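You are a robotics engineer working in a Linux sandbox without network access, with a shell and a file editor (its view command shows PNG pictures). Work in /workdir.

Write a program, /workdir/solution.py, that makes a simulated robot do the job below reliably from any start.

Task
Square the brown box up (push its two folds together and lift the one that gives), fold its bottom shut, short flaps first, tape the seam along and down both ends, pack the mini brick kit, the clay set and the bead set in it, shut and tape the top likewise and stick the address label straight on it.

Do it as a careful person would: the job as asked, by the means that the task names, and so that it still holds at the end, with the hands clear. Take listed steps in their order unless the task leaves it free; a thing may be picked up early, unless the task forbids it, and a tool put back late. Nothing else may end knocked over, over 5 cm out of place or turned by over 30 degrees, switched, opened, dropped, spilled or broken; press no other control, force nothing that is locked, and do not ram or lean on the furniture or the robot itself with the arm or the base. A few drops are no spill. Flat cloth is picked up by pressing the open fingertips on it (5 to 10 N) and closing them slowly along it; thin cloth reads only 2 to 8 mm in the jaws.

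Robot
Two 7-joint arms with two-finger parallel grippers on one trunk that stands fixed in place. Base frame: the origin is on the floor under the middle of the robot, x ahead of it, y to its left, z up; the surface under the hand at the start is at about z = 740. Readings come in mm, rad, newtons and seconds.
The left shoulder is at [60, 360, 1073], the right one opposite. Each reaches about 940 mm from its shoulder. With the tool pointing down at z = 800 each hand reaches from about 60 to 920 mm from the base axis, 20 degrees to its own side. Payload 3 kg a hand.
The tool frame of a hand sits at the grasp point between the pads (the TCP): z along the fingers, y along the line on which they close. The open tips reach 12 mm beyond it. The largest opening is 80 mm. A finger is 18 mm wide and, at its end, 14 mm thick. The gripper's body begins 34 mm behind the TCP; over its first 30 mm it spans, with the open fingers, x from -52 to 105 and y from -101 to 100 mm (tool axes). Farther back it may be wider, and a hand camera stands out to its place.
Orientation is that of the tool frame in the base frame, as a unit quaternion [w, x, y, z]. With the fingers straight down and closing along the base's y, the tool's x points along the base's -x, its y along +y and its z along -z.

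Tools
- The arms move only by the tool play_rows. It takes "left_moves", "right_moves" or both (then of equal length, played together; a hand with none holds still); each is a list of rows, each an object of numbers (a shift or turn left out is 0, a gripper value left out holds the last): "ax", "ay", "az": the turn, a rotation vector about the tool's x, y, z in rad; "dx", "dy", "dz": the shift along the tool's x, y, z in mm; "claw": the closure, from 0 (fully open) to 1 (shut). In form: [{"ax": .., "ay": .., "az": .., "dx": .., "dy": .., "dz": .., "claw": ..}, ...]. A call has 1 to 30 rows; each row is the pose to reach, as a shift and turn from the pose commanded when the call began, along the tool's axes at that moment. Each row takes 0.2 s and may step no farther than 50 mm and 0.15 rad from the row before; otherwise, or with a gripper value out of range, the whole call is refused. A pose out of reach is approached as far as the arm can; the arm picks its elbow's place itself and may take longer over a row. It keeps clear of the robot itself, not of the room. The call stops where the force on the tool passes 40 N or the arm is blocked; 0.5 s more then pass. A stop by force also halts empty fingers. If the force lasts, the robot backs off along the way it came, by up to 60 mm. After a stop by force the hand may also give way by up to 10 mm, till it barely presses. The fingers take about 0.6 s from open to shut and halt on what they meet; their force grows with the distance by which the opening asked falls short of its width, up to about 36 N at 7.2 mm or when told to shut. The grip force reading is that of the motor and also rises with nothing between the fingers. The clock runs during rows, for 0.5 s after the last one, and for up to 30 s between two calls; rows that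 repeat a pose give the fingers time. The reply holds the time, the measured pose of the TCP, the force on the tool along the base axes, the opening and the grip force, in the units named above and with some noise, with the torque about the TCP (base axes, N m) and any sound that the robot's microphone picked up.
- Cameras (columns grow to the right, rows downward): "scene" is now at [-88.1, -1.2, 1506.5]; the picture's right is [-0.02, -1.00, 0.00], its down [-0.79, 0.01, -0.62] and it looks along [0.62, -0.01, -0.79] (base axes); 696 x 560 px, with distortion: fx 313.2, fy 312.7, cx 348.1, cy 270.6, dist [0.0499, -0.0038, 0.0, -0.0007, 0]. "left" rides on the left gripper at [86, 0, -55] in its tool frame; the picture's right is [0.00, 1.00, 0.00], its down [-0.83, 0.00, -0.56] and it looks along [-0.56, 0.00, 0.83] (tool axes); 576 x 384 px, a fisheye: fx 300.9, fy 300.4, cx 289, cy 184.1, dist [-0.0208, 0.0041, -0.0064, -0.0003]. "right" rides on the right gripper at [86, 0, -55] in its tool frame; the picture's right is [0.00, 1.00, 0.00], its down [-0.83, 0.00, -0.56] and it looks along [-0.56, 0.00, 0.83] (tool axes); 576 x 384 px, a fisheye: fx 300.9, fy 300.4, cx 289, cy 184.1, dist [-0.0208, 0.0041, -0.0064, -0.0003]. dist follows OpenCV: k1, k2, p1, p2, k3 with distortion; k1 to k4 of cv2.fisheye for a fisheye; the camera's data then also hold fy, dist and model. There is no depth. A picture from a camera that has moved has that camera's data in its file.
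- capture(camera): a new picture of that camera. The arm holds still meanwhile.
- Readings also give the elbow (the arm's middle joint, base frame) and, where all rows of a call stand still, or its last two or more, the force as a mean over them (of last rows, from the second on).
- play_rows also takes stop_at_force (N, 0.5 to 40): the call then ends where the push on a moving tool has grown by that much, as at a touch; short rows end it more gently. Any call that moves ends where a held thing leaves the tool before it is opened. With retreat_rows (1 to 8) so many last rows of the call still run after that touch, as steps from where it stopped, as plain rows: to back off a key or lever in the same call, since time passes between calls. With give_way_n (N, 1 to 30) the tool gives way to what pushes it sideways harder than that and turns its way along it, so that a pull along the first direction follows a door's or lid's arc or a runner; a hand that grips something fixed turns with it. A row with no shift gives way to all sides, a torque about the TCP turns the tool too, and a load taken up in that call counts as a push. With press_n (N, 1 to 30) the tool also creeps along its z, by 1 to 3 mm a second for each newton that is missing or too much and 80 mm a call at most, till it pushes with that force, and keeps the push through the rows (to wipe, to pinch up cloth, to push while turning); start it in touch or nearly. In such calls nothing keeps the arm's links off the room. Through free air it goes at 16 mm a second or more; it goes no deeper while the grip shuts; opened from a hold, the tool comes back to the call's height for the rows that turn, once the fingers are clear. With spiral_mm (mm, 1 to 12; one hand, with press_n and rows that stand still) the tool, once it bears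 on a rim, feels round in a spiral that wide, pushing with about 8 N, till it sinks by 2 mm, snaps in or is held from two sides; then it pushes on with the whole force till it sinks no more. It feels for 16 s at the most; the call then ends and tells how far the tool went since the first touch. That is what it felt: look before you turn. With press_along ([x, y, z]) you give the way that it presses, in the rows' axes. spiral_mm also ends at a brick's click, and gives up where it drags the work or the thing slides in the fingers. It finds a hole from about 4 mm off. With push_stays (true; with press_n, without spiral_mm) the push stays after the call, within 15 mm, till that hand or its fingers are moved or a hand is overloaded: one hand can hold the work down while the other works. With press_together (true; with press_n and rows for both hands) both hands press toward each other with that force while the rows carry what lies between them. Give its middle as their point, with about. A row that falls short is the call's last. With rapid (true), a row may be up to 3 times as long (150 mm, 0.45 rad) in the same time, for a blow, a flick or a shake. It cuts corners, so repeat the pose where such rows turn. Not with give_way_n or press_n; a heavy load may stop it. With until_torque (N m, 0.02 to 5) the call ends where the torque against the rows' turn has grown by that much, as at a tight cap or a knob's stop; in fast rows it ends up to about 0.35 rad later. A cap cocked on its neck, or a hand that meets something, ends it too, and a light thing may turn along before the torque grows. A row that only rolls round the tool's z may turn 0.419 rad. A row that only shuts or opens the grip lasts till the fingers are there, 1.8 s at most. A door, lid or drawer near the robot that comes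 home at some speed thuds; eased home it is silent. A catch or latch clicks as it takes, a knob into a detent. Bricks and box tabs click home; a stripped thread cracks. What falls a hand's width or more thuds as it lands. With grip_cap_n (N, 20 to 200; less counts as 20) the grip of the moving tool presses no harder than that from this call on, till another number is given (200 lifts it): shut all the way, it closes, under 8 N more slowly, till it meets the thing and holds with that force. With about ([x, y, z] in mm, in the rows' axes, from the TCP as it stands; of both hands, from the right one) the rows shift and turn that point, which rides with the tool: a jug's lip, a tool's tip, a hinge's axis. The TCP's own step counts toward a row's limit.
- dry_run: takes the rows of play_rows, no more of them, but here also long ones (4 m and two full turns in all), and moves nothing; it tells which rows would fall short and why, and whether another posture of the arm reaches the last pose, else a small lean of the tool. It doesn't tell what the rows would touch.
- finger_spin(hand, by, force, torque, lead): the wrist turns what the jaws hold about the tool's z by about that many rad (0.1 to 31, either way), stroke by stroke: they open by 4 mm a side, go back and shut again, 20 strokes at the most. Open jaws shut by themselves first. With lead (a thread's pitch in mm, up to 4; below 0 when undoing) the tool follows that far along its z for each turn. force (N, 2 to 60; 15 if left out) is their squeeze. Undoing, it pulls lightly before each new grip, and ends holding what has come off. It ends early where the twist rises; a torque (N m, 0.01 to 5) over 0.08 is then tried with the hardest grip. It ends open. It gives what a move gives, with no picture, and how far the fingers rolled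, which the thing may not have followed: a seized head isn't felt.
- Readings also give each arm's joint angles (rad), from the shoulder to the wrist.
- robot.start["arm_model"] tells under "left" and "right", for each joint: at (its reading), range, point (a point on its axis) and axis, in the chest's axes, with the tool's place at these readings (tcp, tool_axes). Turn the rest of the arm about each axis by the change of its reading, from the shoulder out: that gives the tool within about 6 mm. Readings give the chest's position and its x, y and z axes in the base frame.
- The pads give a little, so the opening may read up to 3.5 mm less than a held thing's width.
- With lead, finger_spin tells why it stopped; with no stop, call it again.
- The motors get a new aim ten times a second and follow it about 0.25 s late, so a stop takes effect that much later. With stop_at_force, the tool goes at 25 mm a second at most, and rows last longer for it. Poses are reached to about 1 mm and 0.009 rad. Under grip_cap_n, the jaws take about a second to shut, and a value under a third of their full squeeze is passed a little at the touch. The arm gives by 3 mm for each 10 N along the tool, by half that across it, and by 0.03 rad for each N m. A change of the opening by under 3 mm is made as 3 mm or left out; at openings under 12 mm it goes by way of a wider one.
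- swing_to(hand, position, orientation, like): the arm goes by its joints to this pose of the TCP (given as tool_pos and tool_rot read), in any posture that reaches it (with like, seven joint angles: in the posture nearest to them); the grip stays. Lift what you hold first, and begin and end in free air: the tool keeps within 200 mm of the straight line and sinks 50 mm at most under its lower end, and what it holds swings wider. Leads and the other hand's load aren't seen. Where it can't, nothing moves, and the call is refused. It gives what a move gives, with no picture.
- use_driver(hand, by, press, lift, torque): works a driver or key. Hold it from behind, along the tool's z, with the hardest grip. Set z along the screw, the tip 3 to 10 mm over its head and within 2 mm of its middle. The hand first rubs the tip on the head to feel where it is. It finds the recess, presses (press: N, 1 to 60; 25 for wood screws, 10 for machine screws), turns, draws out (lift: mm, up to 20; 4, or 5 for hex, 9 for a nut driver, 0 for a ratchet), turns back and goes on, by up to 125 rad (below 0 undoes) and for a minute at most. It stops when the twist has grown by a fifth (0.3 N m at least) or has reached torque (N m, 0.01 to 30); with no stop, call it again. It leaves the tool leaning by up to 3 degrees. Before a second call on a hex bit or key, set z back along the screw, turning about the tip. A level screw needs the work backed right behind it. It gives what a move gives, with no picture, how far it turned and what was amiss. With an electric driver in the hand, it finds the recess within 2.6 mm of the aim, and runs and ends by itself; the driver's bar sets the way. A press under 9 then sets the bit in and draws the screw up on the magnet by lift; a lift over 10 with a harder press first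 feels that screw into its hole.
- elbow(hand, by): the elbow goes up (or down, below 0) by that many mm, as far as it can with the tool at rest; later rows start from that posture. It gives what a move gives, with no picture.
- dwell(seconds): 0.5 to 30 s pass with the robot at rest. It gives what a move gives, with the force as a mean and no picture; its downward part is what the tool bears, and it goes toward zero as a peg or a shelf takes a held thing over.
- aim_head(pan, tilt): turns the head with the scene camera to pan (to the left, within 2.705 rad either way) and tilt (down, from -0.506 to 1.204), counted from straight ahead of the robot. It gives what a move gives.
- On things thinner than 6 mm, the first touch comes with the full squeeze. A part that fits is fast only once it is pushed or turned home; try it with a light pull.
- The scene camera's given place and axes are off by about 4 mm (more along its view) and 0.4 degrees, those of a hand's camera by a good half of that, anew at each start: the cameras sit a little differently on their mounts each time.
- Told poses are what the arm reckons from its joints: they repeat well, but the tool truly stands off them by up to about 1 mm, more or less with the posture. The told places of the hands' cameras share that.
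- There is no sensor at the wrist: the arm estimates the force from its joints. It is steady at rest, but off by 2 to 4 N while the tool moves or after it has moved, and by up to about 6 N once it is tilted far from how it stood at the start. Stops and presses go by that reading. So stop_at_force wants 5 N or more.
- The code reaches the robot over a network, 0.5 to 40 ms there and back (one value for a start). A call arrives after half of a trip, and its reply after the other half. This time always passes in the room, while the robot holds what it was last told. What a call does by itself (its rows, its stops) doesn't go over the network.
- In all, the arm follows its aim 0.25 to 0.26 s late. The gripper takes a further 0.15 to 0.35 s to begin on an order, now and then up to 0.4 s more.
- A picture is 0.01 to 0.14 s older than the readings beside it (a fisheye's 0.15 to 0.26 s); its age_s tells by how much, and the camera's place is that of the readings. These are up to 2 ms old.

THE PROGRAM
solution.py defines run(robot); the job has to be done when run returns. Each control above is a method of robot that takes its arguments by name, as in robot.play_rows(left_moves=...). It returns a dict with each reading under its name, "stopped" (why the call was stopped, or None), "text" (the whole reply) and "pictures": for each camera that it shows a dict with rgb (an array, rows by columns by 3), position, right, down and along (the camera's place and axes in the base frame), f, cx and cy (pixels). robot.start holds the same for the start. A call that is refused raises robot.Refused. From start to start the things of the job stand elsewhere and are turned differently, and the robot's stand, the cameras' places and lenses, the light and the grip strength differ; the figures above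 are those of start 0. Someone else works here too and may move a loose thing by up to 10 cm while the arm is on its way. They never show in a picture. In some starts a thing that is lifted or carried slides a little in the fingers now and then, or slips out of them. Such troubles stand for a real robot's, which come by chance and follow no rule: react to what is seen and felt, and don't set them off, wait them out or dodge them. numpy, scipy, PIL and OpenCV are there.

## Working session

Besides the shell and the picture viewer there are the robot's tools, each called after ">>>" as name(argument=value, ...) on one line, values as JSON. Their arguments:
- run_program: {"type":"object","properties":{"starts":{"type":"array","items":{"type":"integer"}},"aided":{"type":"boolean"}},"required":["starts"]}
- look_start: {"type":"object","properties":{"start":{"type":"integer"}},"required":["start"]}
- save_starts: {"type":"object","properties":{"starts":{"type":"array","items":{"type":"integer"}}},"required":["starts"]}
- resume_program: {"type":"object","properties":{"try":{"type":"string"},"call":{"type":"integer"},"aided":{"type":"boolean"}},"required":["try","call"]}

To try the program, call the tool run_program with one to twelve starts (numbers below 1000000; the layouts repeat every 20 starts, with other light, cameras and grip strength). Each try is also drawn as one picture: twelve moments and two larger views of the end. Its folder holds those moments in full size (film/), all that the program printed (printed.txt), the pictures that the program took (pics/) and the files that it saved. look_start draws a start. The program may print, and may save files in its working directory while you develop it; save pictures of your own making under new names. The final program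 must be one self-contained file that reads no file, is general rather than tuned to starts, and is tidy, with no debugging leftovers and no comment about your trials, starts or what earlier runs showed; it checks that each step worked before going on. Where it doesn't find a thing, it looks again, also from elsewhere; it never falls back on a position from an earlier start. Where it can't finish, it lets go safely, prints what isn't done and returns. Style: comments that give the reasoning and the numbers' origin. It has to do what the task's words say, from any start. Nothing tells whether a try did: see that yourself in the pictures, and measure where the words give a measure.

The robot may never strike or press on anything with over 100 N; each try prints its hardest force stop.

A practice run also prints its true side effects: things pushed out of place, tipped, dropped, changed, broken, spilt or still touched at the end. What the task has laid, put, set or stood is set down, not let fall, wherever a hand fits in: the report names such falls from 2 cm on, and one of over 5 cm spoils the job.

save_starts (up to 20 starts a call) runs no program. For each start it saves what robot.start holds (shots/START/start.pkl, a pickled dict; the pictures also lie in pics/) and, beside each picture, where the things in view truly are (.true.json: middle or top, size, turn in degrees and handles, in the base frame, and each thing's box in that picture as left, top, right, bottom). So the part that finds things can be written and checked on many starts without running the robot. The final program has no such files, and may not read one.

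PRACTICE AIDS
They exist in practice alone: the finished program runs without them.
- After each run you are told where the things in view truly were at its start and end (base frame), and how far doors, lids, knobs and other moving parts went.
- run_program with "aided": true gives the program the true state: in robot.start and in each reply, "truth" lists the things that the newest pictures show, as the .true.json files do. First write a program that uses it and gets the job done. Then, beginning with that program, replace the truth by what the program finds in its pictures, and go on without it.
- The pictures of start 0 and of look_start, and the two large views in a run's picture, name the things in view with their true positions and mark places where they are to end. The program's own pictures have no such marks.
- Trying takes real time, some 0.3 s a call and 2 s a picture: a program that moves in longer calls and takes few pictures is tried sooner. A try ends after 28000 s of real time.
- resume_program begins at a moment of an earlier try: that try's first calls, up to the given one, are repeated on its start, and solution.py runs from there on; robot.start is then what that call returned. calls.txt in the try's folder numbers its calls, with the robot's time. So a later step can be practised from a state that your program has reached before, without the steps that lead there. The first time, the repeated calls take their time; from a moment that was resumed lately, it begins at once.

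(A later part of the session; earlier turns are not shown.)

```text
truly, at the start (base frame, mm): brown box middle [483.0, -57.0, 742.0], turned -88.0 degrees; mini brick kit middle [353.0, 167.0, 760.0], turned 92.0 degrees; brown box inside top [439.0, -59.0, 828.0], turned -88.0 degrees; clay set middle [493.0, 230.0, 760.0], turned -121.0 degrees; bead set middle [692.0, -80.0, 757.0], turned 34.0 degrees; address label middle [640.0, 151.0, 815.0], turned -90.0 degrees; brown box back top flap middle [584.0, -223.0, 752.0], turned to 0.0 degrees (shut 90.0, open 0.0); brown box front top flap middle [577.0, -53.0, 742.0], turned to 0.0 degrees (shut 90.0, open 0.0); brown box back wall middle [490.0, -227.0, 752.0], turned to 178.0 degrees (shut 90.0, open 0.0); brown box left top flap middle [572.0, -18.0, 749.0], turned to 0.0 degrees (shut 90.0, open 0.0); box leaflet middle [892.0, -204.0, 873.0], turned -95.0 degrees; brown box left wall middle [482.0, -22.0, 749.0], turned to 2.0 degrees (shut 90.0, open 0.0); brown box back bottom flap middle [397.0, -231.0, 752.0], turned to 0.0 degrees (shut 90.0, open 0.0); brown box front bottom flap middle [389.0, -61.0, 742.0], turned to 0.0 degrees (shut 90.0, open 0.0); red tape gun middle [554.0, -445.0, 769.0], turned -8.0 degrees; brown box left bottom flap middle [392.0, -26.0, 749.0], turned to 0.0 degrees (shut 90.0, open 0.0)
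truly, at the end (base frame, mm): brown box middle [501.0, -181.0, 792.0], turned -112.0 degrees; address label middle [380.0, -145.0, 845.0], turned 158.0 degrees; brown box left top flap middle [450.0, -78.0, 839.0], turned to 89.9 degrees (shut 90.0, open 0.0); brown box right top flap middle [390.0, -223.0, 839.0], turned to 89.9 degrees (shut 90.0, open 0.0); brown box left wall middle [465.0, -37.0, 792.0], turned to 88.6 degrees (shut 90.0, open 0.0); brown box front top flap middle [461.0, -165.0, 843.0], turned to 90.2 degrees (shut 90.0, open 0.0); brown box back top flap middle [379.0, -136.0, 843.0], turned to 90.2 degrees (shut 90.0, open 0.0); brown box right wall middle [374.0, -263.0, 792.0], turned to 88.6 degrees (shut 90.0, open 0.0); red tape gun middle [550.0, -442.0, 769.0], turned -6.0 degrees; label feeder middle [666.0, 151.0, 777.0], turned -90.0 degrees; brown box back wall middle [339.0, -120.0, 792.0], turned to 91.4 degrees (shut 90.0, open 0.0)
truly, parts that move: brown box back top flap turns from 90 (shut) to 0 (open) degrees: 0 at the start, -82.7 to 90.3 on the way, 90.2 at the end; brown box front top flap turns from 90 (shut) to 0 (open) degrees: 0 at the start, -81.7 to 90.5 on the way, 90.2 at the end; brown box back wall turns from 90 (shut) to 0 (open) degrees: 178 at the start, 45.5 to 178 on the way, 91.4 at the end; brown box left top flap turns from 90 (shut) to 0 (open) degrees: 0 at the start, 0 to 120 on the way, 89.9 at the end; brown box left wall turns from 90 (shut) to 0 (open) degrees: 2 at the start, 2 to 134.5 on the way, 88.6 at the end; brown box back bottom flap turns from 90 (shut) to 0 (open) degrees: 0 at the start, 0 to 90.5 on the way, 90 at the end; brown box front bottom flap turns from 90 (shut) to 0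 (open) degrees: 0 at the start, 0 to 90.4 on the way, 90 at the end; brown box left bottom flap turns from 90 (shut) to 0 (open) degrees: 0 at the start, 0 to 163.6 on the way, 89.7 at the end
The box is packed, taped and labelled.

start 104: the program ran to its end; ended at 892 s after 755 calls; force stops 0; side effects: none; picture: runs/061_start104/film.png
truly, at the start (base frame, mm): brown box middle [492.0, -159.0, 742.0], turned -87.0 degrees; mini brick kit middle [485.0, 158.0, 760.0], turned -93.0 degrees; brown box inside top [447.0, -162.0, 828.0], turned -87.0 degrees; clay set middle [589.0, 257.0, 760.0], turned 79.0 degrees; bead set middle [775.0, -167.0, 757.0], turned -148.0 degrees; address label middle [647.0, 69.0, 815.0], turned -76.0 degrees; brown box back top flap middle [594.0, -325.0, 752.0], turned to 0.0 degrees (shut 90.0, open 0.0); brown box back wall middle [500.0, -329.0, 752.0], turned to 178.0 degrees (shut 90.0, open 0.0); brown box back bottom flap middle [407.0, -334.0, 752.0], turned to 0.0 degrees (shut 90.0, open 0.0); brown box front top flap middle [586.0, -155.0, 742.0], turned to 0.0 degrees (shut 90.0, open 0.0); red tape gun middle [679.0, -551.0, 769.0], turned 14.0 degrees; brown box left top flap middle [580.0, -120.0, 749.0], turned to 0.0 degrees (shut 90.0, open 0.0); label feeder middle [672.0, 76.0, 777.0], turned -76.0 degrees; brown box left wall middle [490.0, -124.0, 749.0], turned to 2.0 degrees (shut 90.0, open 0.0); brown box front bottom flap middle [398.0, -164.0, 742.0], turned to 0.0 degrees (shut 90.0, open 0.0); brown box left bottom flap middle [400.0, -129.0, 749.0], turned to 0.0 degrees (shut 90.0, open 0.0)
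truly, at the end (base frame, mm): brown box middle [538.0, -180.0, 792.0], turned -112.0 degrees; address label middle [467.0, -7.0, 795.0], turned -20.0 degrees; brown box left top flap middle [487.0, -76.0, 839.0], turned to 89.8 degrees (shut 90.0, open 0.0); brown box right top flap middle [427.0, -222.0, 839.0], turned to 89.8 degrees (shut 90.0, open 0.0); brown box front top flap middle [498.0, -164.0, 843.0], turned to 90.1 degrees (shut 90.0, open 0.0); brown box left wall middle [502.0, -36.0, 792.0], turned to 88.6 degrees (shut 90.0, open 0.0); brown box back top flap middle [416.0, -135.0, 843.0], turned to 90.1 degrees (shut 90.0, open 0.0); brown box right wall middle [412.0, -262.0, 792.0], turned to 88.6 degrees (shut 90.0, open 0.0); label feeder middle [672.0, 76.0, 777.0], turned -76.0 degrees; brown box back wall middle [375.0, -119.0, 792.0], turned to 91.4 degrees (shut 90.0, open 0.0)
truly, parts that move: brown box back top flap turns from 90 (shut) to 0 (open) degrees: 0 at the start, -82.4 to 90.3 on the way, 90.1 at the end; brown box back wall turns from 90 (shut) to 0 (open) degrees: 178 at the start, 45.1 to 178 on the way, 91.4 at the end; brown box back bottom flap turns from 90 (shut) to 0 (open) degrees: 0 at the start, 0 to 90.5 on the way, 90 at the end; brown box front top flap turns from 90 (shut) to 0 (open) degrees: 0 at the start, -81.8 to 90.5 on the way, 90.1 at the end; brown box left top flap turns from 90 (shut) to 0 (open) degrees: 0 at the start, 0 to 120.5 on the way, 89.8 at the end; brown box left wall turns from 90 (shut) to 0 (open) degrees: 2 at the start, 2 to 134.9 on the way, 88.6 at the end; brown box front bottom flap turns from 90 (shut) to 0 (open) degrees: 0 at the start, 0 to 90.4 on the way, 90 at the end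; brown box left bottom flap turns from 90 (shut) to 0 (open) degrees: 0 at the start, 0 to 165.2 on the way, 89.7 at the end
Could not press the label on: the label is not seen in its place on the box.
Could not press the label on: the label is not seen in its place on the box.
Could not press the label on: the label is not seen in its place on the box.
Not done: press the label on.

start 105: the program ran to its end; ended at 889 s after 718 calls; force stops 0; side effects: none; picture: runs/061_start105/film.png
truly, at the start (base frame, mm): brown box middle [586.0, -205.0, 742.0], turned -80.0 degrees; mini brick kit middle [379.0, 89.0, 760.0], turned -93.0 degrees; brown box inside top [542.0, -212.0, 828.0], turned -80.0 degrees; clay set middle [461.0, 76.0, 760.0], turned 92.0 degrees; bead set middle [769.0, 16.0, 757.0], turned 0.0 degrees; address label middle [601.0, 133.0, 815.0], turned -104.0 degrees; label feeder middle [627.0, 127.0, 777.0], turned -104.0 degrees; brown box front bottom flap middle [494.0, -220.0, 742.0], turned to 0.0 degrees (shut 90.0, open 0.0); brown box left bottom flap middle [492.0, -185.0, 749.0], turned to 0.0 degrees (shut 90.0, open 0.0); brown box left wall middle [580.0, -170.0, 749.0], turned to 2.0 degrees (shut 90.0, open 0.0); brown box back bottom flap middle [522.0, -388.0, 752.0], turned to 0.0 degrees (shut 90.0, open 0.0); brown box back wall middle [614.0, -372.0, 752.0], turned to 178.0 degrees (shut 90.0, open 0.0); brown box left top flap middle [669.0, -155.0, 749.0], turned to 0.0 degrees (shut 90.0, open 0.0); brown box front top flap middle [679.0, -189.0, 742.0], turned to 0.0 degrees (shut 90.0, open 0.0); brown box back top flap middle [707.0, -357.0, 752.0], turned to 0.0 degrees (shut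 90.0, open 0.0); red tape gun middle [592.0, -583.0, 769.0], turned 21.0 degrees
truly, at the end (base frame, mm): brown box middle [505.0, -247.0, 792.0], turned -120.0 degrees; address label middle [385.0, -188.0, 845.0], turned 150.0 degrees; brown box left top flap middle [469.0, -137.0, 839.0], turned to 89.9 degrees (shut 90.0, open 0.0); brown box right top flap middle [389.0, -273.0, 839.0], turned to 89.9 degrees (shut 90.0, open 0.0); brown box front top flap middle [468.0, -225.0, 843.0], turned to 90.2 degrees (shut 90.0, open 0.0); brown box left wall middle [489.0, -99.0, 792.0], turned to 88.6 degrees (shut 90.0, open 0.0); brown box back top flap middle [390.0, -185.0, 843.0], turned to 90.2 degrees (shut 90.0, open 0.0); brown box right wall middle [368.0, -311.0, 792.0], turned to 88.6 degrees (shut 90.0, open 0.0); label feeder middle [627.0, 127.0, 777.0], turned -104.0 degrees; red tape gun middle [592.0, -584.0, 769.0], turned 22.0 degrees; brown box back wall middle [352.0, -164.0, 792.0], turned to 91.4 degrees (shut 90.0, open 0.0)
truly, parts that move: brown box front bottom flap turns from 90 (shut) to 0 (open) degrees: 0 at the start, 0 to 90.4 on the way, 90 at the end; brown box left bottom flap turns from 90 (shut) to 0 (open) degrees: 0 at the start, 0 to 161.5 on the way, 89.7 at the end; brown box left wall turns from 90 (shut) to 0 (open) degrees: 2 at the start, 2 to 135 on the way, 88.6 at the end; brown box back bottom flap turns from 90 (shut) to 0 (open) degrees: 0 at the start, 0 to 90.5 on the way, 90 at the end; brown box back wall turns from 90 (shut) to 0 (open) degrees: 178 at the start, 45 to 178 on the way, 91.4 at the end; brown box left top flap turns from 90 (shut) to 0 (open) degrees: 0 at the start, 0 to 118.9 on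 the way, 89.9 at the end; brown box front top flap turns from 90 (shut) to 0 (open) degrees: 0 at the start, -81.9 to 90.5 on the way, 90.2 at the end; brown box back top flap turns from 90 (shut) to 0 (open) degrees: 0 at the start, -82.8 to 90.3 on the way, 90.2 at the end
The box is packed, taped and labelled.

start 106: the program ran to its end; ended at 947 s after 741 calls; force stops 0; side effects: none; picture: runs/061_start106/film.png
truly, at the start (base frame, mm): brown box middle [420.0, -155.0, 742.0], turned -90.0 degrees; mini brick kit middle [335.0, 29.0, 760.0], turned -177.0 degrees; brown box inside top [375.0, -155.0, 828.0], turned -90.0 degrees; clay set middle [396.0, 188.0, 760.0], turned 70.0 degrees; bead set middle [653.0, -159.0, 757.0], turned -51.0 degrees; address label middle [520.0, 120.0, 815.0], turned -90.0 degrees; brown box back top flap middle [514.0, -325.0, 752.0], turned to 0.0 degrees (shut 90.0, open 0.0); brown box back wall middle [420.0, -325.0, 752.0], turned to 178.0 degrees (shut 90.0, open 0.0); brown box front top flap middle [514.0, -155.0, 742.0], turned to 0.0 degrees (shut 90.0, open 0.0); box leaflet middle [819.0, -260.0, 873.0], turned -90.0 degrees; label feeder middle [546.0, 120.0, 777.0], turned -90.0 degrees; brown box left top flap middle [510.0, -120.0, 749.0], turned to 0.0 degrees (shut 90.0, open 0.0); brown box back bottom flap middle [326.0, -325.0, 752.0], turned to 0.0 degrees (shut 90.0, open 0.0); brown box left wall middle [420.0, -120.0, 749.0], turned to 2.0 degrees (shut 90.0, open 0.0); red tape gun middle [429.0, -596.0, 769.0], turned 10.0 degrees; brown box front bottom flap middle [326.0, -155.0, 742.0], turned to 0.0 degrees (shut 90.0, open 0.0)
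truly, at the end (base frame, mm): brown box middle [507.0, -177.0, 792.0], turned -112.0 degrees; address label middle [383.0, -133.0, 845.0], turned 158.0 degrees; brown box left top flap middle [457.0, -73.0, 839.0], turned to 89.9 degrees (shut 90.0, open 0.0); brown box right top flap middle [396.0, -218.0, 839.0], turned to 89.9 degrees (shut 90.0, open 0.0); brown box left wall middle [473.0, -32.0, 792.0], turned to 89.1 degrees (shut 90.0, open 0.0); label feeder middle [546.0, 120.0, 777.0], turned -90.0 degrees; brown box front top flap middle [468.0, -161.0, 843.0], turned to 90.2 degrees (shut 90.0, open 0.0); brown box back top flap middle [386.0, -130.0, 843.0], turned to 90.2 degrees (shut 90.0, open 0.0); brown box right wall middle [380.0, -258.0, 792.0], turned to 89.1 degrees (shut 90.0, open 0.0); red tape gun middle [423.0, -595.0, 769.0], turned 11.0 degrees; brown box back wall middle [346.0, -113.0, 792.0], turned to 90.9 degrees (shut 90.0, open 0.0)
truly, parts that move: brown box back top flap turns from 90 (shut) to 0 (open) degrees: 0 at the start, -82.7 to 90.3 on the way, 90.2 at the end; brown box back wall turns from 90 (shut) to 0 (open) degrees: 178 at the start, 45 to 178 on the way, 90.9 at the end; brown box front top flap turns from 90 (shut) to 0 (open) degrees: 0 at the start, -81 to 90.5 on the way, 90.2 at the end; brown box left top flap turns from 90 (shut) to 0 (open) degrees: 0 at the start, 0 to 119.7 on the way, 89.9 at the end; brown box back bottom flap turns from 90 (shut) to 0 (open) degrees: 0 at the start, 0 to 90.5 on the way, 90 at the end; brown box left wall turns from 90 (shut) to 0 (open) degrees: 2 at the start, 2 to 135 on the way, 89.1 at the end; brown box front bottom flap turns from 90 (shut) to 0 (open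) degrees: 0 at the start, 0 to 90.5 on the way, 90 at the end; brown box left bottom flap turns from 90 (shut) to 0 (open) degrees: 0 at the start, 0 to 164.5 on the way, 89.7 at the end
The box is packed, taped and labelled.

start 107: the program ran to its end; ended at 815 s after 644 calls; force stops 0; side effects: none; picture: runs/061_start107/film.png
truly, at the start (base frame, mm): brown box middle [470.0, -155.0, 742.0], turned -90.0 degrees; mini brick kit middle [314.0, 197.0, 760.0], turned 87.0 degrees; brown box inside top [425.0, -155.0, 828.0], turned -90.0 degrees; clay set middle [426.0, 196.0, 760.0], turned -67.0 degrees; bead set middle [692.0, -53.0, 757.0], turned 8.0 degrees; address label middle [570.0, 120.0, 815.0], turned -90.0 degrees; label feeder middle [596.0, 120.0, 777.0], turned -90.0 degrees; brown box back top flap middle [564.0, -325.0, 752.0], turned to 0.0 degrees (shut 90.0, open 0.0); brown box front top flap middle [564.0, -155.0, 742.0], turned to 0.0 degrees (shut 90.0, open 0.0); brown box left top flap middle [560.0, -120.0, 749.0], turned to 0.0 degrees (shut 90.0, open 0.0); brown box back wall middle [470.0, -325.0, 752.0], turned to 178.0 degrees (shut 90.0, open 0.0); brown box left wall middle [470.0, -120.0, 749.0], turned to 2.0 degrees (shut 90.0, open 0.0); brown box back bottom flap middle [376.0, -325.0, 752.0], turned to 0.0 degrees (shut 90.0, open 0.0); brown box front bottom flap middle [376.0, -155.0, 742.0], turned to 0.0 degrees (shut 90.0, open 0.0); brown box left bottom flap middle [380.0, -120.0, 749.0], turned to 0.0 degrees (shut 90.0, open 0.0); box leaflet middle [869.0, -260.0, 873.0], turned -90.0 degrees
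truly, at the end (base frame, mm): brown box middle [509.0, -181.0, 792.0], turned -113.0 degrees; address label middle [387.0, -139.0, 845.0], turned 157.0 degrees; brown box left top flap middle [459.0, -78.0, 839.0], turned to 89.9 degrees (shut 90.0, open 0.0); brown box right top flap middle [397.0, -223.0, 839.0], turned to 89.9 degrees (shut 90.0, open 0.0); brown box left wall middle [475.0, -38.0, 792.0], turned to 88.4 degrees (shut 90.0, open 0.0); brown box front top flap middle [469.0, -165.0, 843.0], turned to 90.2 degrees (shut 90.0, open 0.0); label feeder middle [596.0, 120.0, 777.0], turned -90.0 degrees; brown box right wall middle [381.0, -263.0, 792.0], turned to 88.4 degrees (shut 90.0, open 0.0); brown box back top flap middle [387.0, -136.0, 843.0], turned to 90.2 degrees (shut 90.0, open 0.0); red tape gun middle [486.0, -593.0, 769.0], turned 11.0 degrees; brown box back wall middle [347.0, -119.0, 792.0], turned to 91.6 degrees (shut 90.0, open 0.0)
truly, parts that move: brown box back top flap turns from 90 (shut) to 0 (open) degrees: 0 at the start, -82.9 to 90.3 on the way, 90.2 at the end; brown box front top flap turns from 90 (shut) to 0 (open) degrees: 0 at the start, -82.7 to 90.5 on the way, 90.2 at the end; brown box left top flap turns from 90 (shut) to 0 (open) degrees: 0 at the start, 0 to 121.4 on the way, 89.9 at the end; brown box back wall turns from 90 (shut) to 0 (open) degrees: 178 at the start, 45.2 to 178 on the way, 91.6 at the end; brown box left wall turns from 90 (shut) to 0 (open) degrees: 2 at the start, 2 to 134.8 on the way, 88.4 at the end; brown box back bottom flap turns from 90 (shut) to 0 (open) degrees: 0 at the start, 0 to 90.4 on the way, 90 at the end; brown box front bottom flap turns from 90 (shut) to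 0 (open) degrees: 0 at the start, 0 to 90.4 on the way, 90 at the end; brown box left bottom flap turns from 90 (shut) to 0 (open) degrees: 0 at the start, 0 to 163 on the way, 89.7 at the end
The box is packed, taped and labelled.

start 108: the program ran to its end; ended at 877 s after 700 calls; force stops 0; side effects: none; picture: runs/061_start108/film.png
truly, at the start (base frame, mm): brown box middle [471.0, -131.0, 742.0], turned -70.0 degrees; mini brick kit middle [467.0, 75.0, 760.0], turned -12.0 degrees; brown box inside top [429.0, -146.0, 828.0], turned -70.0 degrees; clay set middle [505.0, 243.0, 760.0], turned -63.0 degrees; bead set middle [757.0, -34.0, 757.0], turned -101.0 degrees; address label middle [634.0, 149.0, 815.0], turned -87.0 degrees; brown box back wall middle [530.0, -290.0, 752.0], turned to 178.0 degrees (shut 90.0, open 0.0); label feeder middle [660.0, 150.0, 777.0], turned -87.0 degrees; brown box back top flap middle [618.0, -257.0, 752.0], turned to 0.0 degrees (shut 90.0, open 0.0); brown box back bottom flap middle [442.0, -323.0, 752.0], turned to 0.0 degrees (shut 90.0, open 0.0); brown box front top flap middle [559.0, -98.0, 742.0], turned to 0.0 degrees (shut 90.0, open 0.0); brown box left wall middle [458.0, -98.0, 749.0], turned to 2.0 degrees (shut 90.0, open 0.0); brown box front bottom flap middle [383.0, -163.0, 742.0], turned to 0.0 degrees (shut 90.0, open 0.0); brown box left top flap middle [543.0, -66.0, 749.0], turned to 0.0 degrees (shut 90.0, open 0.0); brown box left bottom flap middle [374.0, -129.0, 749.0], turned to 0.0 degrees (shut 90.0, open 0.0); red tape gun middle [634.0, -491.0, 769.0], turned 34.0 degrees
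truly, at the end (base frame, mm): brown box middle [508.0, -183.0, 792.0], turned -112.0 degrees; address label middle [390.0, -138.0, 845.0], turned 158.0 degrees; brown box left top flap middle [457.0, -80.0, 839.0], turned to 89.9 degrees (shut 90.0, open 0.0); brown box right top flap middle [396.0, -225.0, 839.0], turned to 89.9 degrees (shut 90.0, open 0.0); brown box left wall middle [472.0, -40.0, 792.0], turned to 88.4 degrees (shut 90.0, open 0.0); brown box front top flap middle [468.0, -167.0, 843.0], turned to 90.2 degrees (shut 90.0, open 0.0); brown box right wall middle [380.0, -265.0, 792.0], turned to 88.4 degrees (shut 90.0, open 0.0); brown box back top flap middle [385.0, -138.0, 843.0], turned to 90.2 degrees (shut 90.0, open 0.0); label feeder middle [660.0, 150.0, 777.0], turned -87.0 degrees; red tape gun middle [634.0, -492.0, 769.0], turned 35.0 degrees; brown box back wall middle [345.0, -122.0, 792.0], turned to 91.6 degrees (shut 90.0, open 0.0)
truly, parts that move: brown box back wall turns from 90 (shut) to 0 (open) degrees: 178 at the start, 45.1 to 178 on the way, 91.6 at the end; brown box back top flap turns from 90 (shut) to 0 (open) degrees: 0 at the start, -82.8 to 90.3 on the way, 90.2 at the end; brown box back bottom flap turns from 90 (shut) to 0 (open) degrees: 0 at the start, 0 to 90.4 on the way, 90 at the end; brown box front top flap turns from 90 (shut) to 0 (open) degrees: 0 at the start, -81.3 to 90.5 on the way, 90.2 at the end; brown box left wall turns from 90 (shut) to 0 (open) degrees: 2 at the start, 2 to 134.9 on the way, 88.4 at the end; brown box front bottom flap turns from 90 (shut) to 0 (open) degrees: 0 at the start, 0 to 90.4 on the way, 90 at the end; brown box left top flap turns from 90 (shut) to 0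 (open) degrees: 0 at the start, 0 to 122.2 on the way, 89.9 at the end; brown box left bottom flap turns from 90 (shut) to 0 (open) degrees: 0 at the start, 0 to 164.7 on the way, 89.7 at the end
The box is packed, taped and labelled.

start 109: the program ran to its end; ended at 1010 s after 822 calls; force stops 0; side effects: none; picture: runs/061_start109/film.png
truly, at the start (base frame, mm): brown box middle [487.0, -73.0, 742.0], turned -112.0 degrees; mini brick kit middle [357.0, 214.0, 760.0], turned -91.0 degrees; brown box inside top [446.0, -57.0, 828.0], turned -112.0 degrees; clay set middle [486.0, 190.0, 760.0], turned -88.0 degrees; bead set middle [703.0, -89.0, 757.0], turned 91.0 degrees; address label middle [609.0, 186.0, 815.0], turned -86.0 degrees; label feeder middle [635.0, 188.0, 777.0], turned -86.0 degrees; brown box front top flap middle [574.0, -107.0, 742.0], turned to 0.0 degrees (shut 90.0, open 0.0); brown box back top flap middle [512.0, -265.0, 752.0], turned to 0.0 degrees (shut 90.0, open 0.0); brown box left top flap middle [584.0, -73.0, 749.0], turned to 0.0 degrees (shut 90.0, open 0.0); brown box back wall middle [425.0, -231.0, 752.0], turned to 178.0 degrees (shut 90.0, open 0.0); brown box left wall middle [500.0, -40.0, 749.0], turned to 2.0 degrees (shut 90.0, open 0.0); box leaflet middle [880.0, -139.0, 873.0], turned -96.0 degrees; brown box left bottom flap middle [416.0, -7.0, 749.0], turned to 0.0 degrees (shut 90.0, open 0.0); brown box front bottom flap middle [400.0, -38.0, 742.0], turned to 0.0 degrees (shut 90.0, open 0.0); brown box back bottom flap middle [337.0, -196.0, 752.0], turned to 0.0 degrees (shut 90.0, open 0.0)
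truly, at the end (base frame, mm): brown box middle [488.0, -176.0, 792.0], turned -112.0 degrees; address label middle [364.0, -138.0, 845.0], turned 158.0 degrees; brown box left top flap middle [437.0, -71.0, 839.0], turned to 89.9 degrees (shut 90.0, open 0.0); brown box right top flap middle [378.0, -217.0, 839.0], turned to 89.9 degrees (shut 90.0, open 0.0); brown box left wall middle [453.0, -31.0, 792.0], turned to 89.9 degrees (shut 90.0, open 0.0); brown box front top flap middle [448.0, -160.0, 843.0], turned to 90.2 degrees (shut 90.0, open 0.0); brown box back top flap middle [367.0, -128.0, 843.0], turned to 90.2 degrees (shut 90.0, open 0.0); red tape gun middle [500.0, -468.0, 769.0], turned -1.0 degrees; brown box right wall middle [362.0, -257.0, 792.0], turned to 89.9 degrees (shut 90.0, open 0.0); label feeder middle [635.0, 188.0, 777.0], turned -86.0 degrees; brown box back wall middle [327.0, -112.0, 792.0], turned to 90.1 degrees (shut 90.0, open 0.0)
truly, parts that move: brown box front top flap turns from 90 (shut) to 0 (open) degrees: 0 at the start, -81.5 to 90.6 on the way, 90.2 at the end; brown box back top flap turns from 90 (shut) to 0 (open) degrees: 0 at the start, -82.8 to 90.3 on the way, 90.2 at the end; brown box left top flap turns from 90 (shut) to 0 (open) degrees: 0 at the start, 0 to 117.7 on the way, 89.9 at the end; brown box back wall turns from 90 (shut) to 0 (open) degrees: 178 at the start, 45.3 to 178 on the way, 90.1 at the end; brown box left wall turns from 90 (shut) to 0 (open) degrees: 2 at the start, 2 to 134.7 on the way, 89.9 at the end; brown box left bottom flap turns from 90 (shut) to 0 (open) degrees: 0 at the start, 0 to 162.6 on the way, 89.7 at the end; brown box front bottom flap turns from 90 (shut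) to 0 (open) degrees: 0 at the start, 0 to 90.6 on the way, 90 at the end; brown box back bottom flap turns from 90 (shut) to 0 (open) degrees: 0 at the start, 0 to 90.6 on the way, 90 at the end
Could not shut and tape the bottom: stopped in row 4 (right hand): the held thing left the tool; the commanded pose is now the measured one.
The box is packed, taped and labelled.

start 110: the program ran to its end; ended at 827 s after 663 calls; force stops 0; side effects: none; picture: runs/061_start110/film.png
truly, at the start (base frame, mm): brown box middle [500.0, -139.0, 742.0], turned -76.0 degrees; mini brick kit middle [385.0, 194.0, 760.0], turned -88.0 degrees; brown box inside top [457.0, -150.0, 828.0], turned -76.0 degrees; clay set middle [489.0, 157.0, 760.0], turned -70.0 degrees; bead set middle [743.0, 2.0, 757.0], turned -94.0 degrees; address label middle [628.0, 214.0, 815.0], turned -103.0 degrees; brown box back wall middle [542.0, -304.0, 752.0], turned to 178.0 degrees (shut 90.0, open 0.0); brown box back top flap middle [633.0, -281.0, 752.0], turned to 0.0 degrees (shut 90.0, open 0.0); brown box back bottom flap middle [451.0, -327.0, 752.0], turned to 0.0 degrees (shut 90.0, open 0.0); label feeder middle [654.0, 208.0, 777.0], turned -103.0 degrees; brown box front top flap middle [591.0, -116.0, 742.0], turned to 0.0 degrees (shut 90.0, open 0.0); brown box left wall middle [492.0, -105.0, 749.0], turned to 2.0 degrees (shut 90.0, open 0.0); brown box left top flap middle [579.0, -83.0, 749.0], turned to 0.0 degrees (shut 90.0, open 0.0); red tape gun middle [527.0, -536.0, 769.0], turned 0.0 degrees; brown box front bottom flap middle [409.0, -163.0, 742.0], turned to 0.0 degrees (shut 90.0, open 0.0); brown box left bottom flap middle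 [404.0, -128.0, 749.0], turned to 0.0 degrees (shut 90.0, open 0.0)
truly, at the end (base frame, mm): brown box middle [511.0, -173.0, 792.0], turned -111.0 degrees; address label middle [387.0, -137.0, 845.0], turned 160.0 degrees; brown box left top flap middle [458.0, -71.0, 839.0], turned to 89.9 degrees (shut 90.0, open 0.0); brown box right top flap middle [400.0, -218.0, 839.0], turned to 89.9 degrees (shut 90.0, open 0.0); brown box left wall middle [472.0, -31.0, 792.0], turned to 88.4 degrees (shut 90.0, open 0.0); brown box front top flap middle [470.0, -158.0, 843.0], turned to 90.2 degrees (shut 90.0, open 0.0); brown box right wall middle [385.0, -258.0, 792.0], turned to 88.4 degrees (shut 90.0, open 0.0); brown box back top flap middle [387.0, -131.0, 843.0], turned to 90.2 degrees (shut 90.0, open 0.0); red tape gun middle [530.0, -533.0, 769.0], turned 1.0 degrees; label feeder middle [654.0, 208.0, 777.0], turned -103.0 degrees; brown box back wall middle [347.0, -116.0, 792.0], turned to 91.6 degrees (shut 90.0, open 0.0)
truly, parts that move: brown box back wall turns from 90 (shut) to 0 (open) degrees: 178 at the start, 45.1 to 178 on the way, 91.6 at the end; brown box back top flap turns from 90 (shut) to 0 (open) degrees: 0 at the start, -82.8 to 90.3 on the way, 90.2 at the end; brown box back bottom flap turns from 90 (shut) to 0 (open) degrees: 0 at the start, 0 to 90.5 on the way, 90 at the end; brown box front top flap turns from 90 (shut) to 0 (open) degrees: 0 at the start, -81.2 to 90.4 on the way, 90.2 at the end; brown box left wall turns from 90 (shut) to 0 (open) degrees: 2 at the start, 2 to 134.9 on the way, 88.4 at the end; brown box left top flap turns from 90 (shut) to 0 (open) degrees: 0 at the start, 0 to 119.1 on the way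, 89.9 at the end; brown box front bottom flap turns from 90 (shut) to 0 (open) degrees: 0 at the start, 0 to 90.4 on the way, 90 at the end; brown box left bottom flap turns from 90 (shut) to 0 (open) degrees: 0 at the start, 0 to 164.5 on the way, 89.7 at the end
The box is packed, taped and labelled.

start 111: the program ran to its end; ended at 858 s after 699 calls; force stops 0; side effects: none; picture: runs/061_start111/film.png
truly, at the start (base frame, mm): brown box middle [397.0, -53.0, 742.0], turned -83.0 degrees; mini brick kit middle [450.0, 203.0, 760.0], turned -158.0 degrees; brown box inside top [352.0, -59.0, 828.0], turned -83.0 degrees; clay set middle [685.0, -33.0, 760.0], turned -91.0 degrees; bead set middle [675.0, -274.0, 757.0], turned -97.0 degrees; address label middle [659.0, 142.0, 815.0], turned -103.0 degrees; brown box back top flap middle [510.0, -211.0, 752.0], turned to 0.0 degrees (shut 90.0, open 0.0); label feeder middle [685.0, 136.0, 777.0], turned -103.0 degrees; brown box back wall middle [417.0, -222.0, 752.0], turned to 178.0 degrees (shut 90.0, open 0.0); brown box left top flap middle [482.0, -8.0, 749.0], turned to 0.0 degrees (shut 90.0, open 0.0); brown box left wall middle [393.0, -19.0, 749.0], turned to 2.0 degrees (shut 90.0, open 0.0); brown box front top flap middle [490.0, -42.0, 742.0], turned to 0.0 degrees (shut 90.0, open 0.0); box leaflet middle [895.0, -257.0, 873.0], turned -91.0 degrees; brown box back bottom flap middle [324.0, -233.0, 752.0], turned to 0.0 degrees (shut 90.0, open 0.0); brown box left bottom flap middle [303.0, -29.0, 749.0], turned to 0.0 degrees (shut 90.0, open 0.0); red tape gun middle [586.0, -580.0, 769.0], turned 0.0 degrees
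truly, at the end (base frame, mm): brown box middle [510.0, -177.0, 792.0], turned -112.0 degrees; address label middle [387.0, -138.0, 845.0], turned 158.0 degrees; brown box left top flap middle [459.0, -74.0, 839.0], turned to 89.9 degrees (shut 90.0, open 0.0); brown box right top flap middle [397.0, -219.0, 839.0], turned to 89.9 degrees (shut 90.0, open 0.0); brown box left wall middle [475.0, -34.0, 792.0], turned to 88.3 degrees (shut 90.0, open 0.0); brown box front top flap middle [470.0, -161.0, 843.0], turned to 90.2 degrees (shut 90.0, open 0.0); brown box back top flap middle [387.0, -132.0, 843.0], turned to 90.2 degrees (shut 90.0, open 0.0); brown box right wall middle [382.0, -259.0, 792.0], turned to 88.3 degrees (shut 90.0, open 0.0); label feeder middle [685.0, 136.0, 777.0], turned -103.0 degrees; brown box back wall middle [347.0, -116.0, 792.0], turned to 91.7 degrees (shut 90.0, open 0.0); red tape gun middle [589.0, -578.0, 769.0], turned 2.0 degrees
truly, parts that move: brown box back top flap turns from 90 (shut) to 0 (open) degrees: 0 at the start, -82.4 to 90.3 on the way, 90.2 at the end; brown box back wall turns from 90 (shut) to 0 (open) degrees: 178 at the start, 45.3 to 178 on the way, 91.7 at the end; brown box left top flap turns from 90 (shut) to 0 (open) degrees: 0 at the start, 0 to 117.6 on the way, 89.9 at the end; brown box left wall turns from 90 (shut) to 0 (open) degrees: 2 at the start, 2 to 134.7 on the way, 88.3 at the end; brown box front top flap turns from 90 (shut) to 0 (open) degrees: 0 at the start, -81.9 to 90.5 on the way, 90.2 at the end; brown box back bottom flap turns from 90 (shut) to 0 (open) degrees: 0 at the start, 0 to 90.5 on the way, 90 at the end; brown box left bottom flap turns from 90 (shut) to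 0 (open) degrees: 0 at the start, 0 to 162.1 on the way, 89.8 at the end; brown box front bottom flap turns from 90 (shut) to 0 (open) degrees: 0 at the start, 0 to 90.4 on the way, 90 at the end
The box is packed, taped and labelled.
```

```bash
cd /workdir; cmp solution.py final_061.py && echo same; ls runs/061_start104; ls runs/061_start104/pics | tail -30; cat runs/061_start104/printed.txt; tail -60 runs/061_start104/calls.txt
```

```text
same
calls.txt
film
film.png
pics
printed.txt
solution.py
747_scene.json
747_scene.png
748_left.json
748_left.png
749_right.json
749_right.png
752_scene.json
752_scene.png
753_left.json
753_left.png
754_right.json
754_right.png
757_scene.json
757_scene.png
758_left.json
758_left.png
759_right.json
759_right.png
783_scene.json
783_scene.png
784_left.json
784_left.png
785_right.json
785_right.png
786_scene.json
786_scene.png
787_left.json
787_left.png
788_right.json
788_right.png
Could not press the label on: the label is not seen in its place on the box.
Could not press the label on: the label is not seen in its place on the box.
Could not press the label on: the label is not seen in its place on the box.
Not done: press the label on.
692 839.2 s play_rows
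693 839.2 s dry_run
694 839.2 s capture
695 839.3 s capture
696 839.4 s capture
697 839.5 s capture
698 839.5 s capture
699 839.6 s capture
700 841.1 s play_rows
701 842.0 s play_rows
702 843.3 s play_rows
703 844.2 s play_rows
704 845.3 s play_rows
705 845.3 s dry_run
706 845.3 s capture
707 845.4 s capture
708 845.5 s capture
709 846.5 s play_rows
710 846.5 s dry_run
711 846.5 s capture
712 846.6 s capture
713 846.6 s capture
714 847.9 s play_rows
715 847.9 s dry_run
716 847.9 s capture
717 848.0 s capture
718 848.0 s capture
719 851.9 s play_rows
720 851.9 s dry_run
721 854.6 s play_rows
722 855.3 s play_rows
723 856.0 s play_rows
724 856.7 s play_rows
725 857.5 s play_rows
726 858.2 s play_rows
727 858.9 s play_rows
728 859.8 s play_rows
729 862.1 s play_rows
730 864.6 s play_rows
731 867.9 s play_rows
732 870.4 s play_rows
733 871.1 s play_rows
734 872.6 s play_rows
735 874.8 s play_rows
736 877.7 s play_rows
737 880.6 s play_rows
738 881.5 s play_rows
739 883.2 s play_rows
740 886.8 s play_rows
741 886.8 s dry_run
742 886.8 s capture
743 886.9 s capture
744 887.0 s capture
745 887.1 s capture
746 887.2 s capture
747 887.3 s capture
748 888.8 s play_rows
749 889.7 s play_rows
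750 891.0 s play_rows
751 891.9 s play_rows
```

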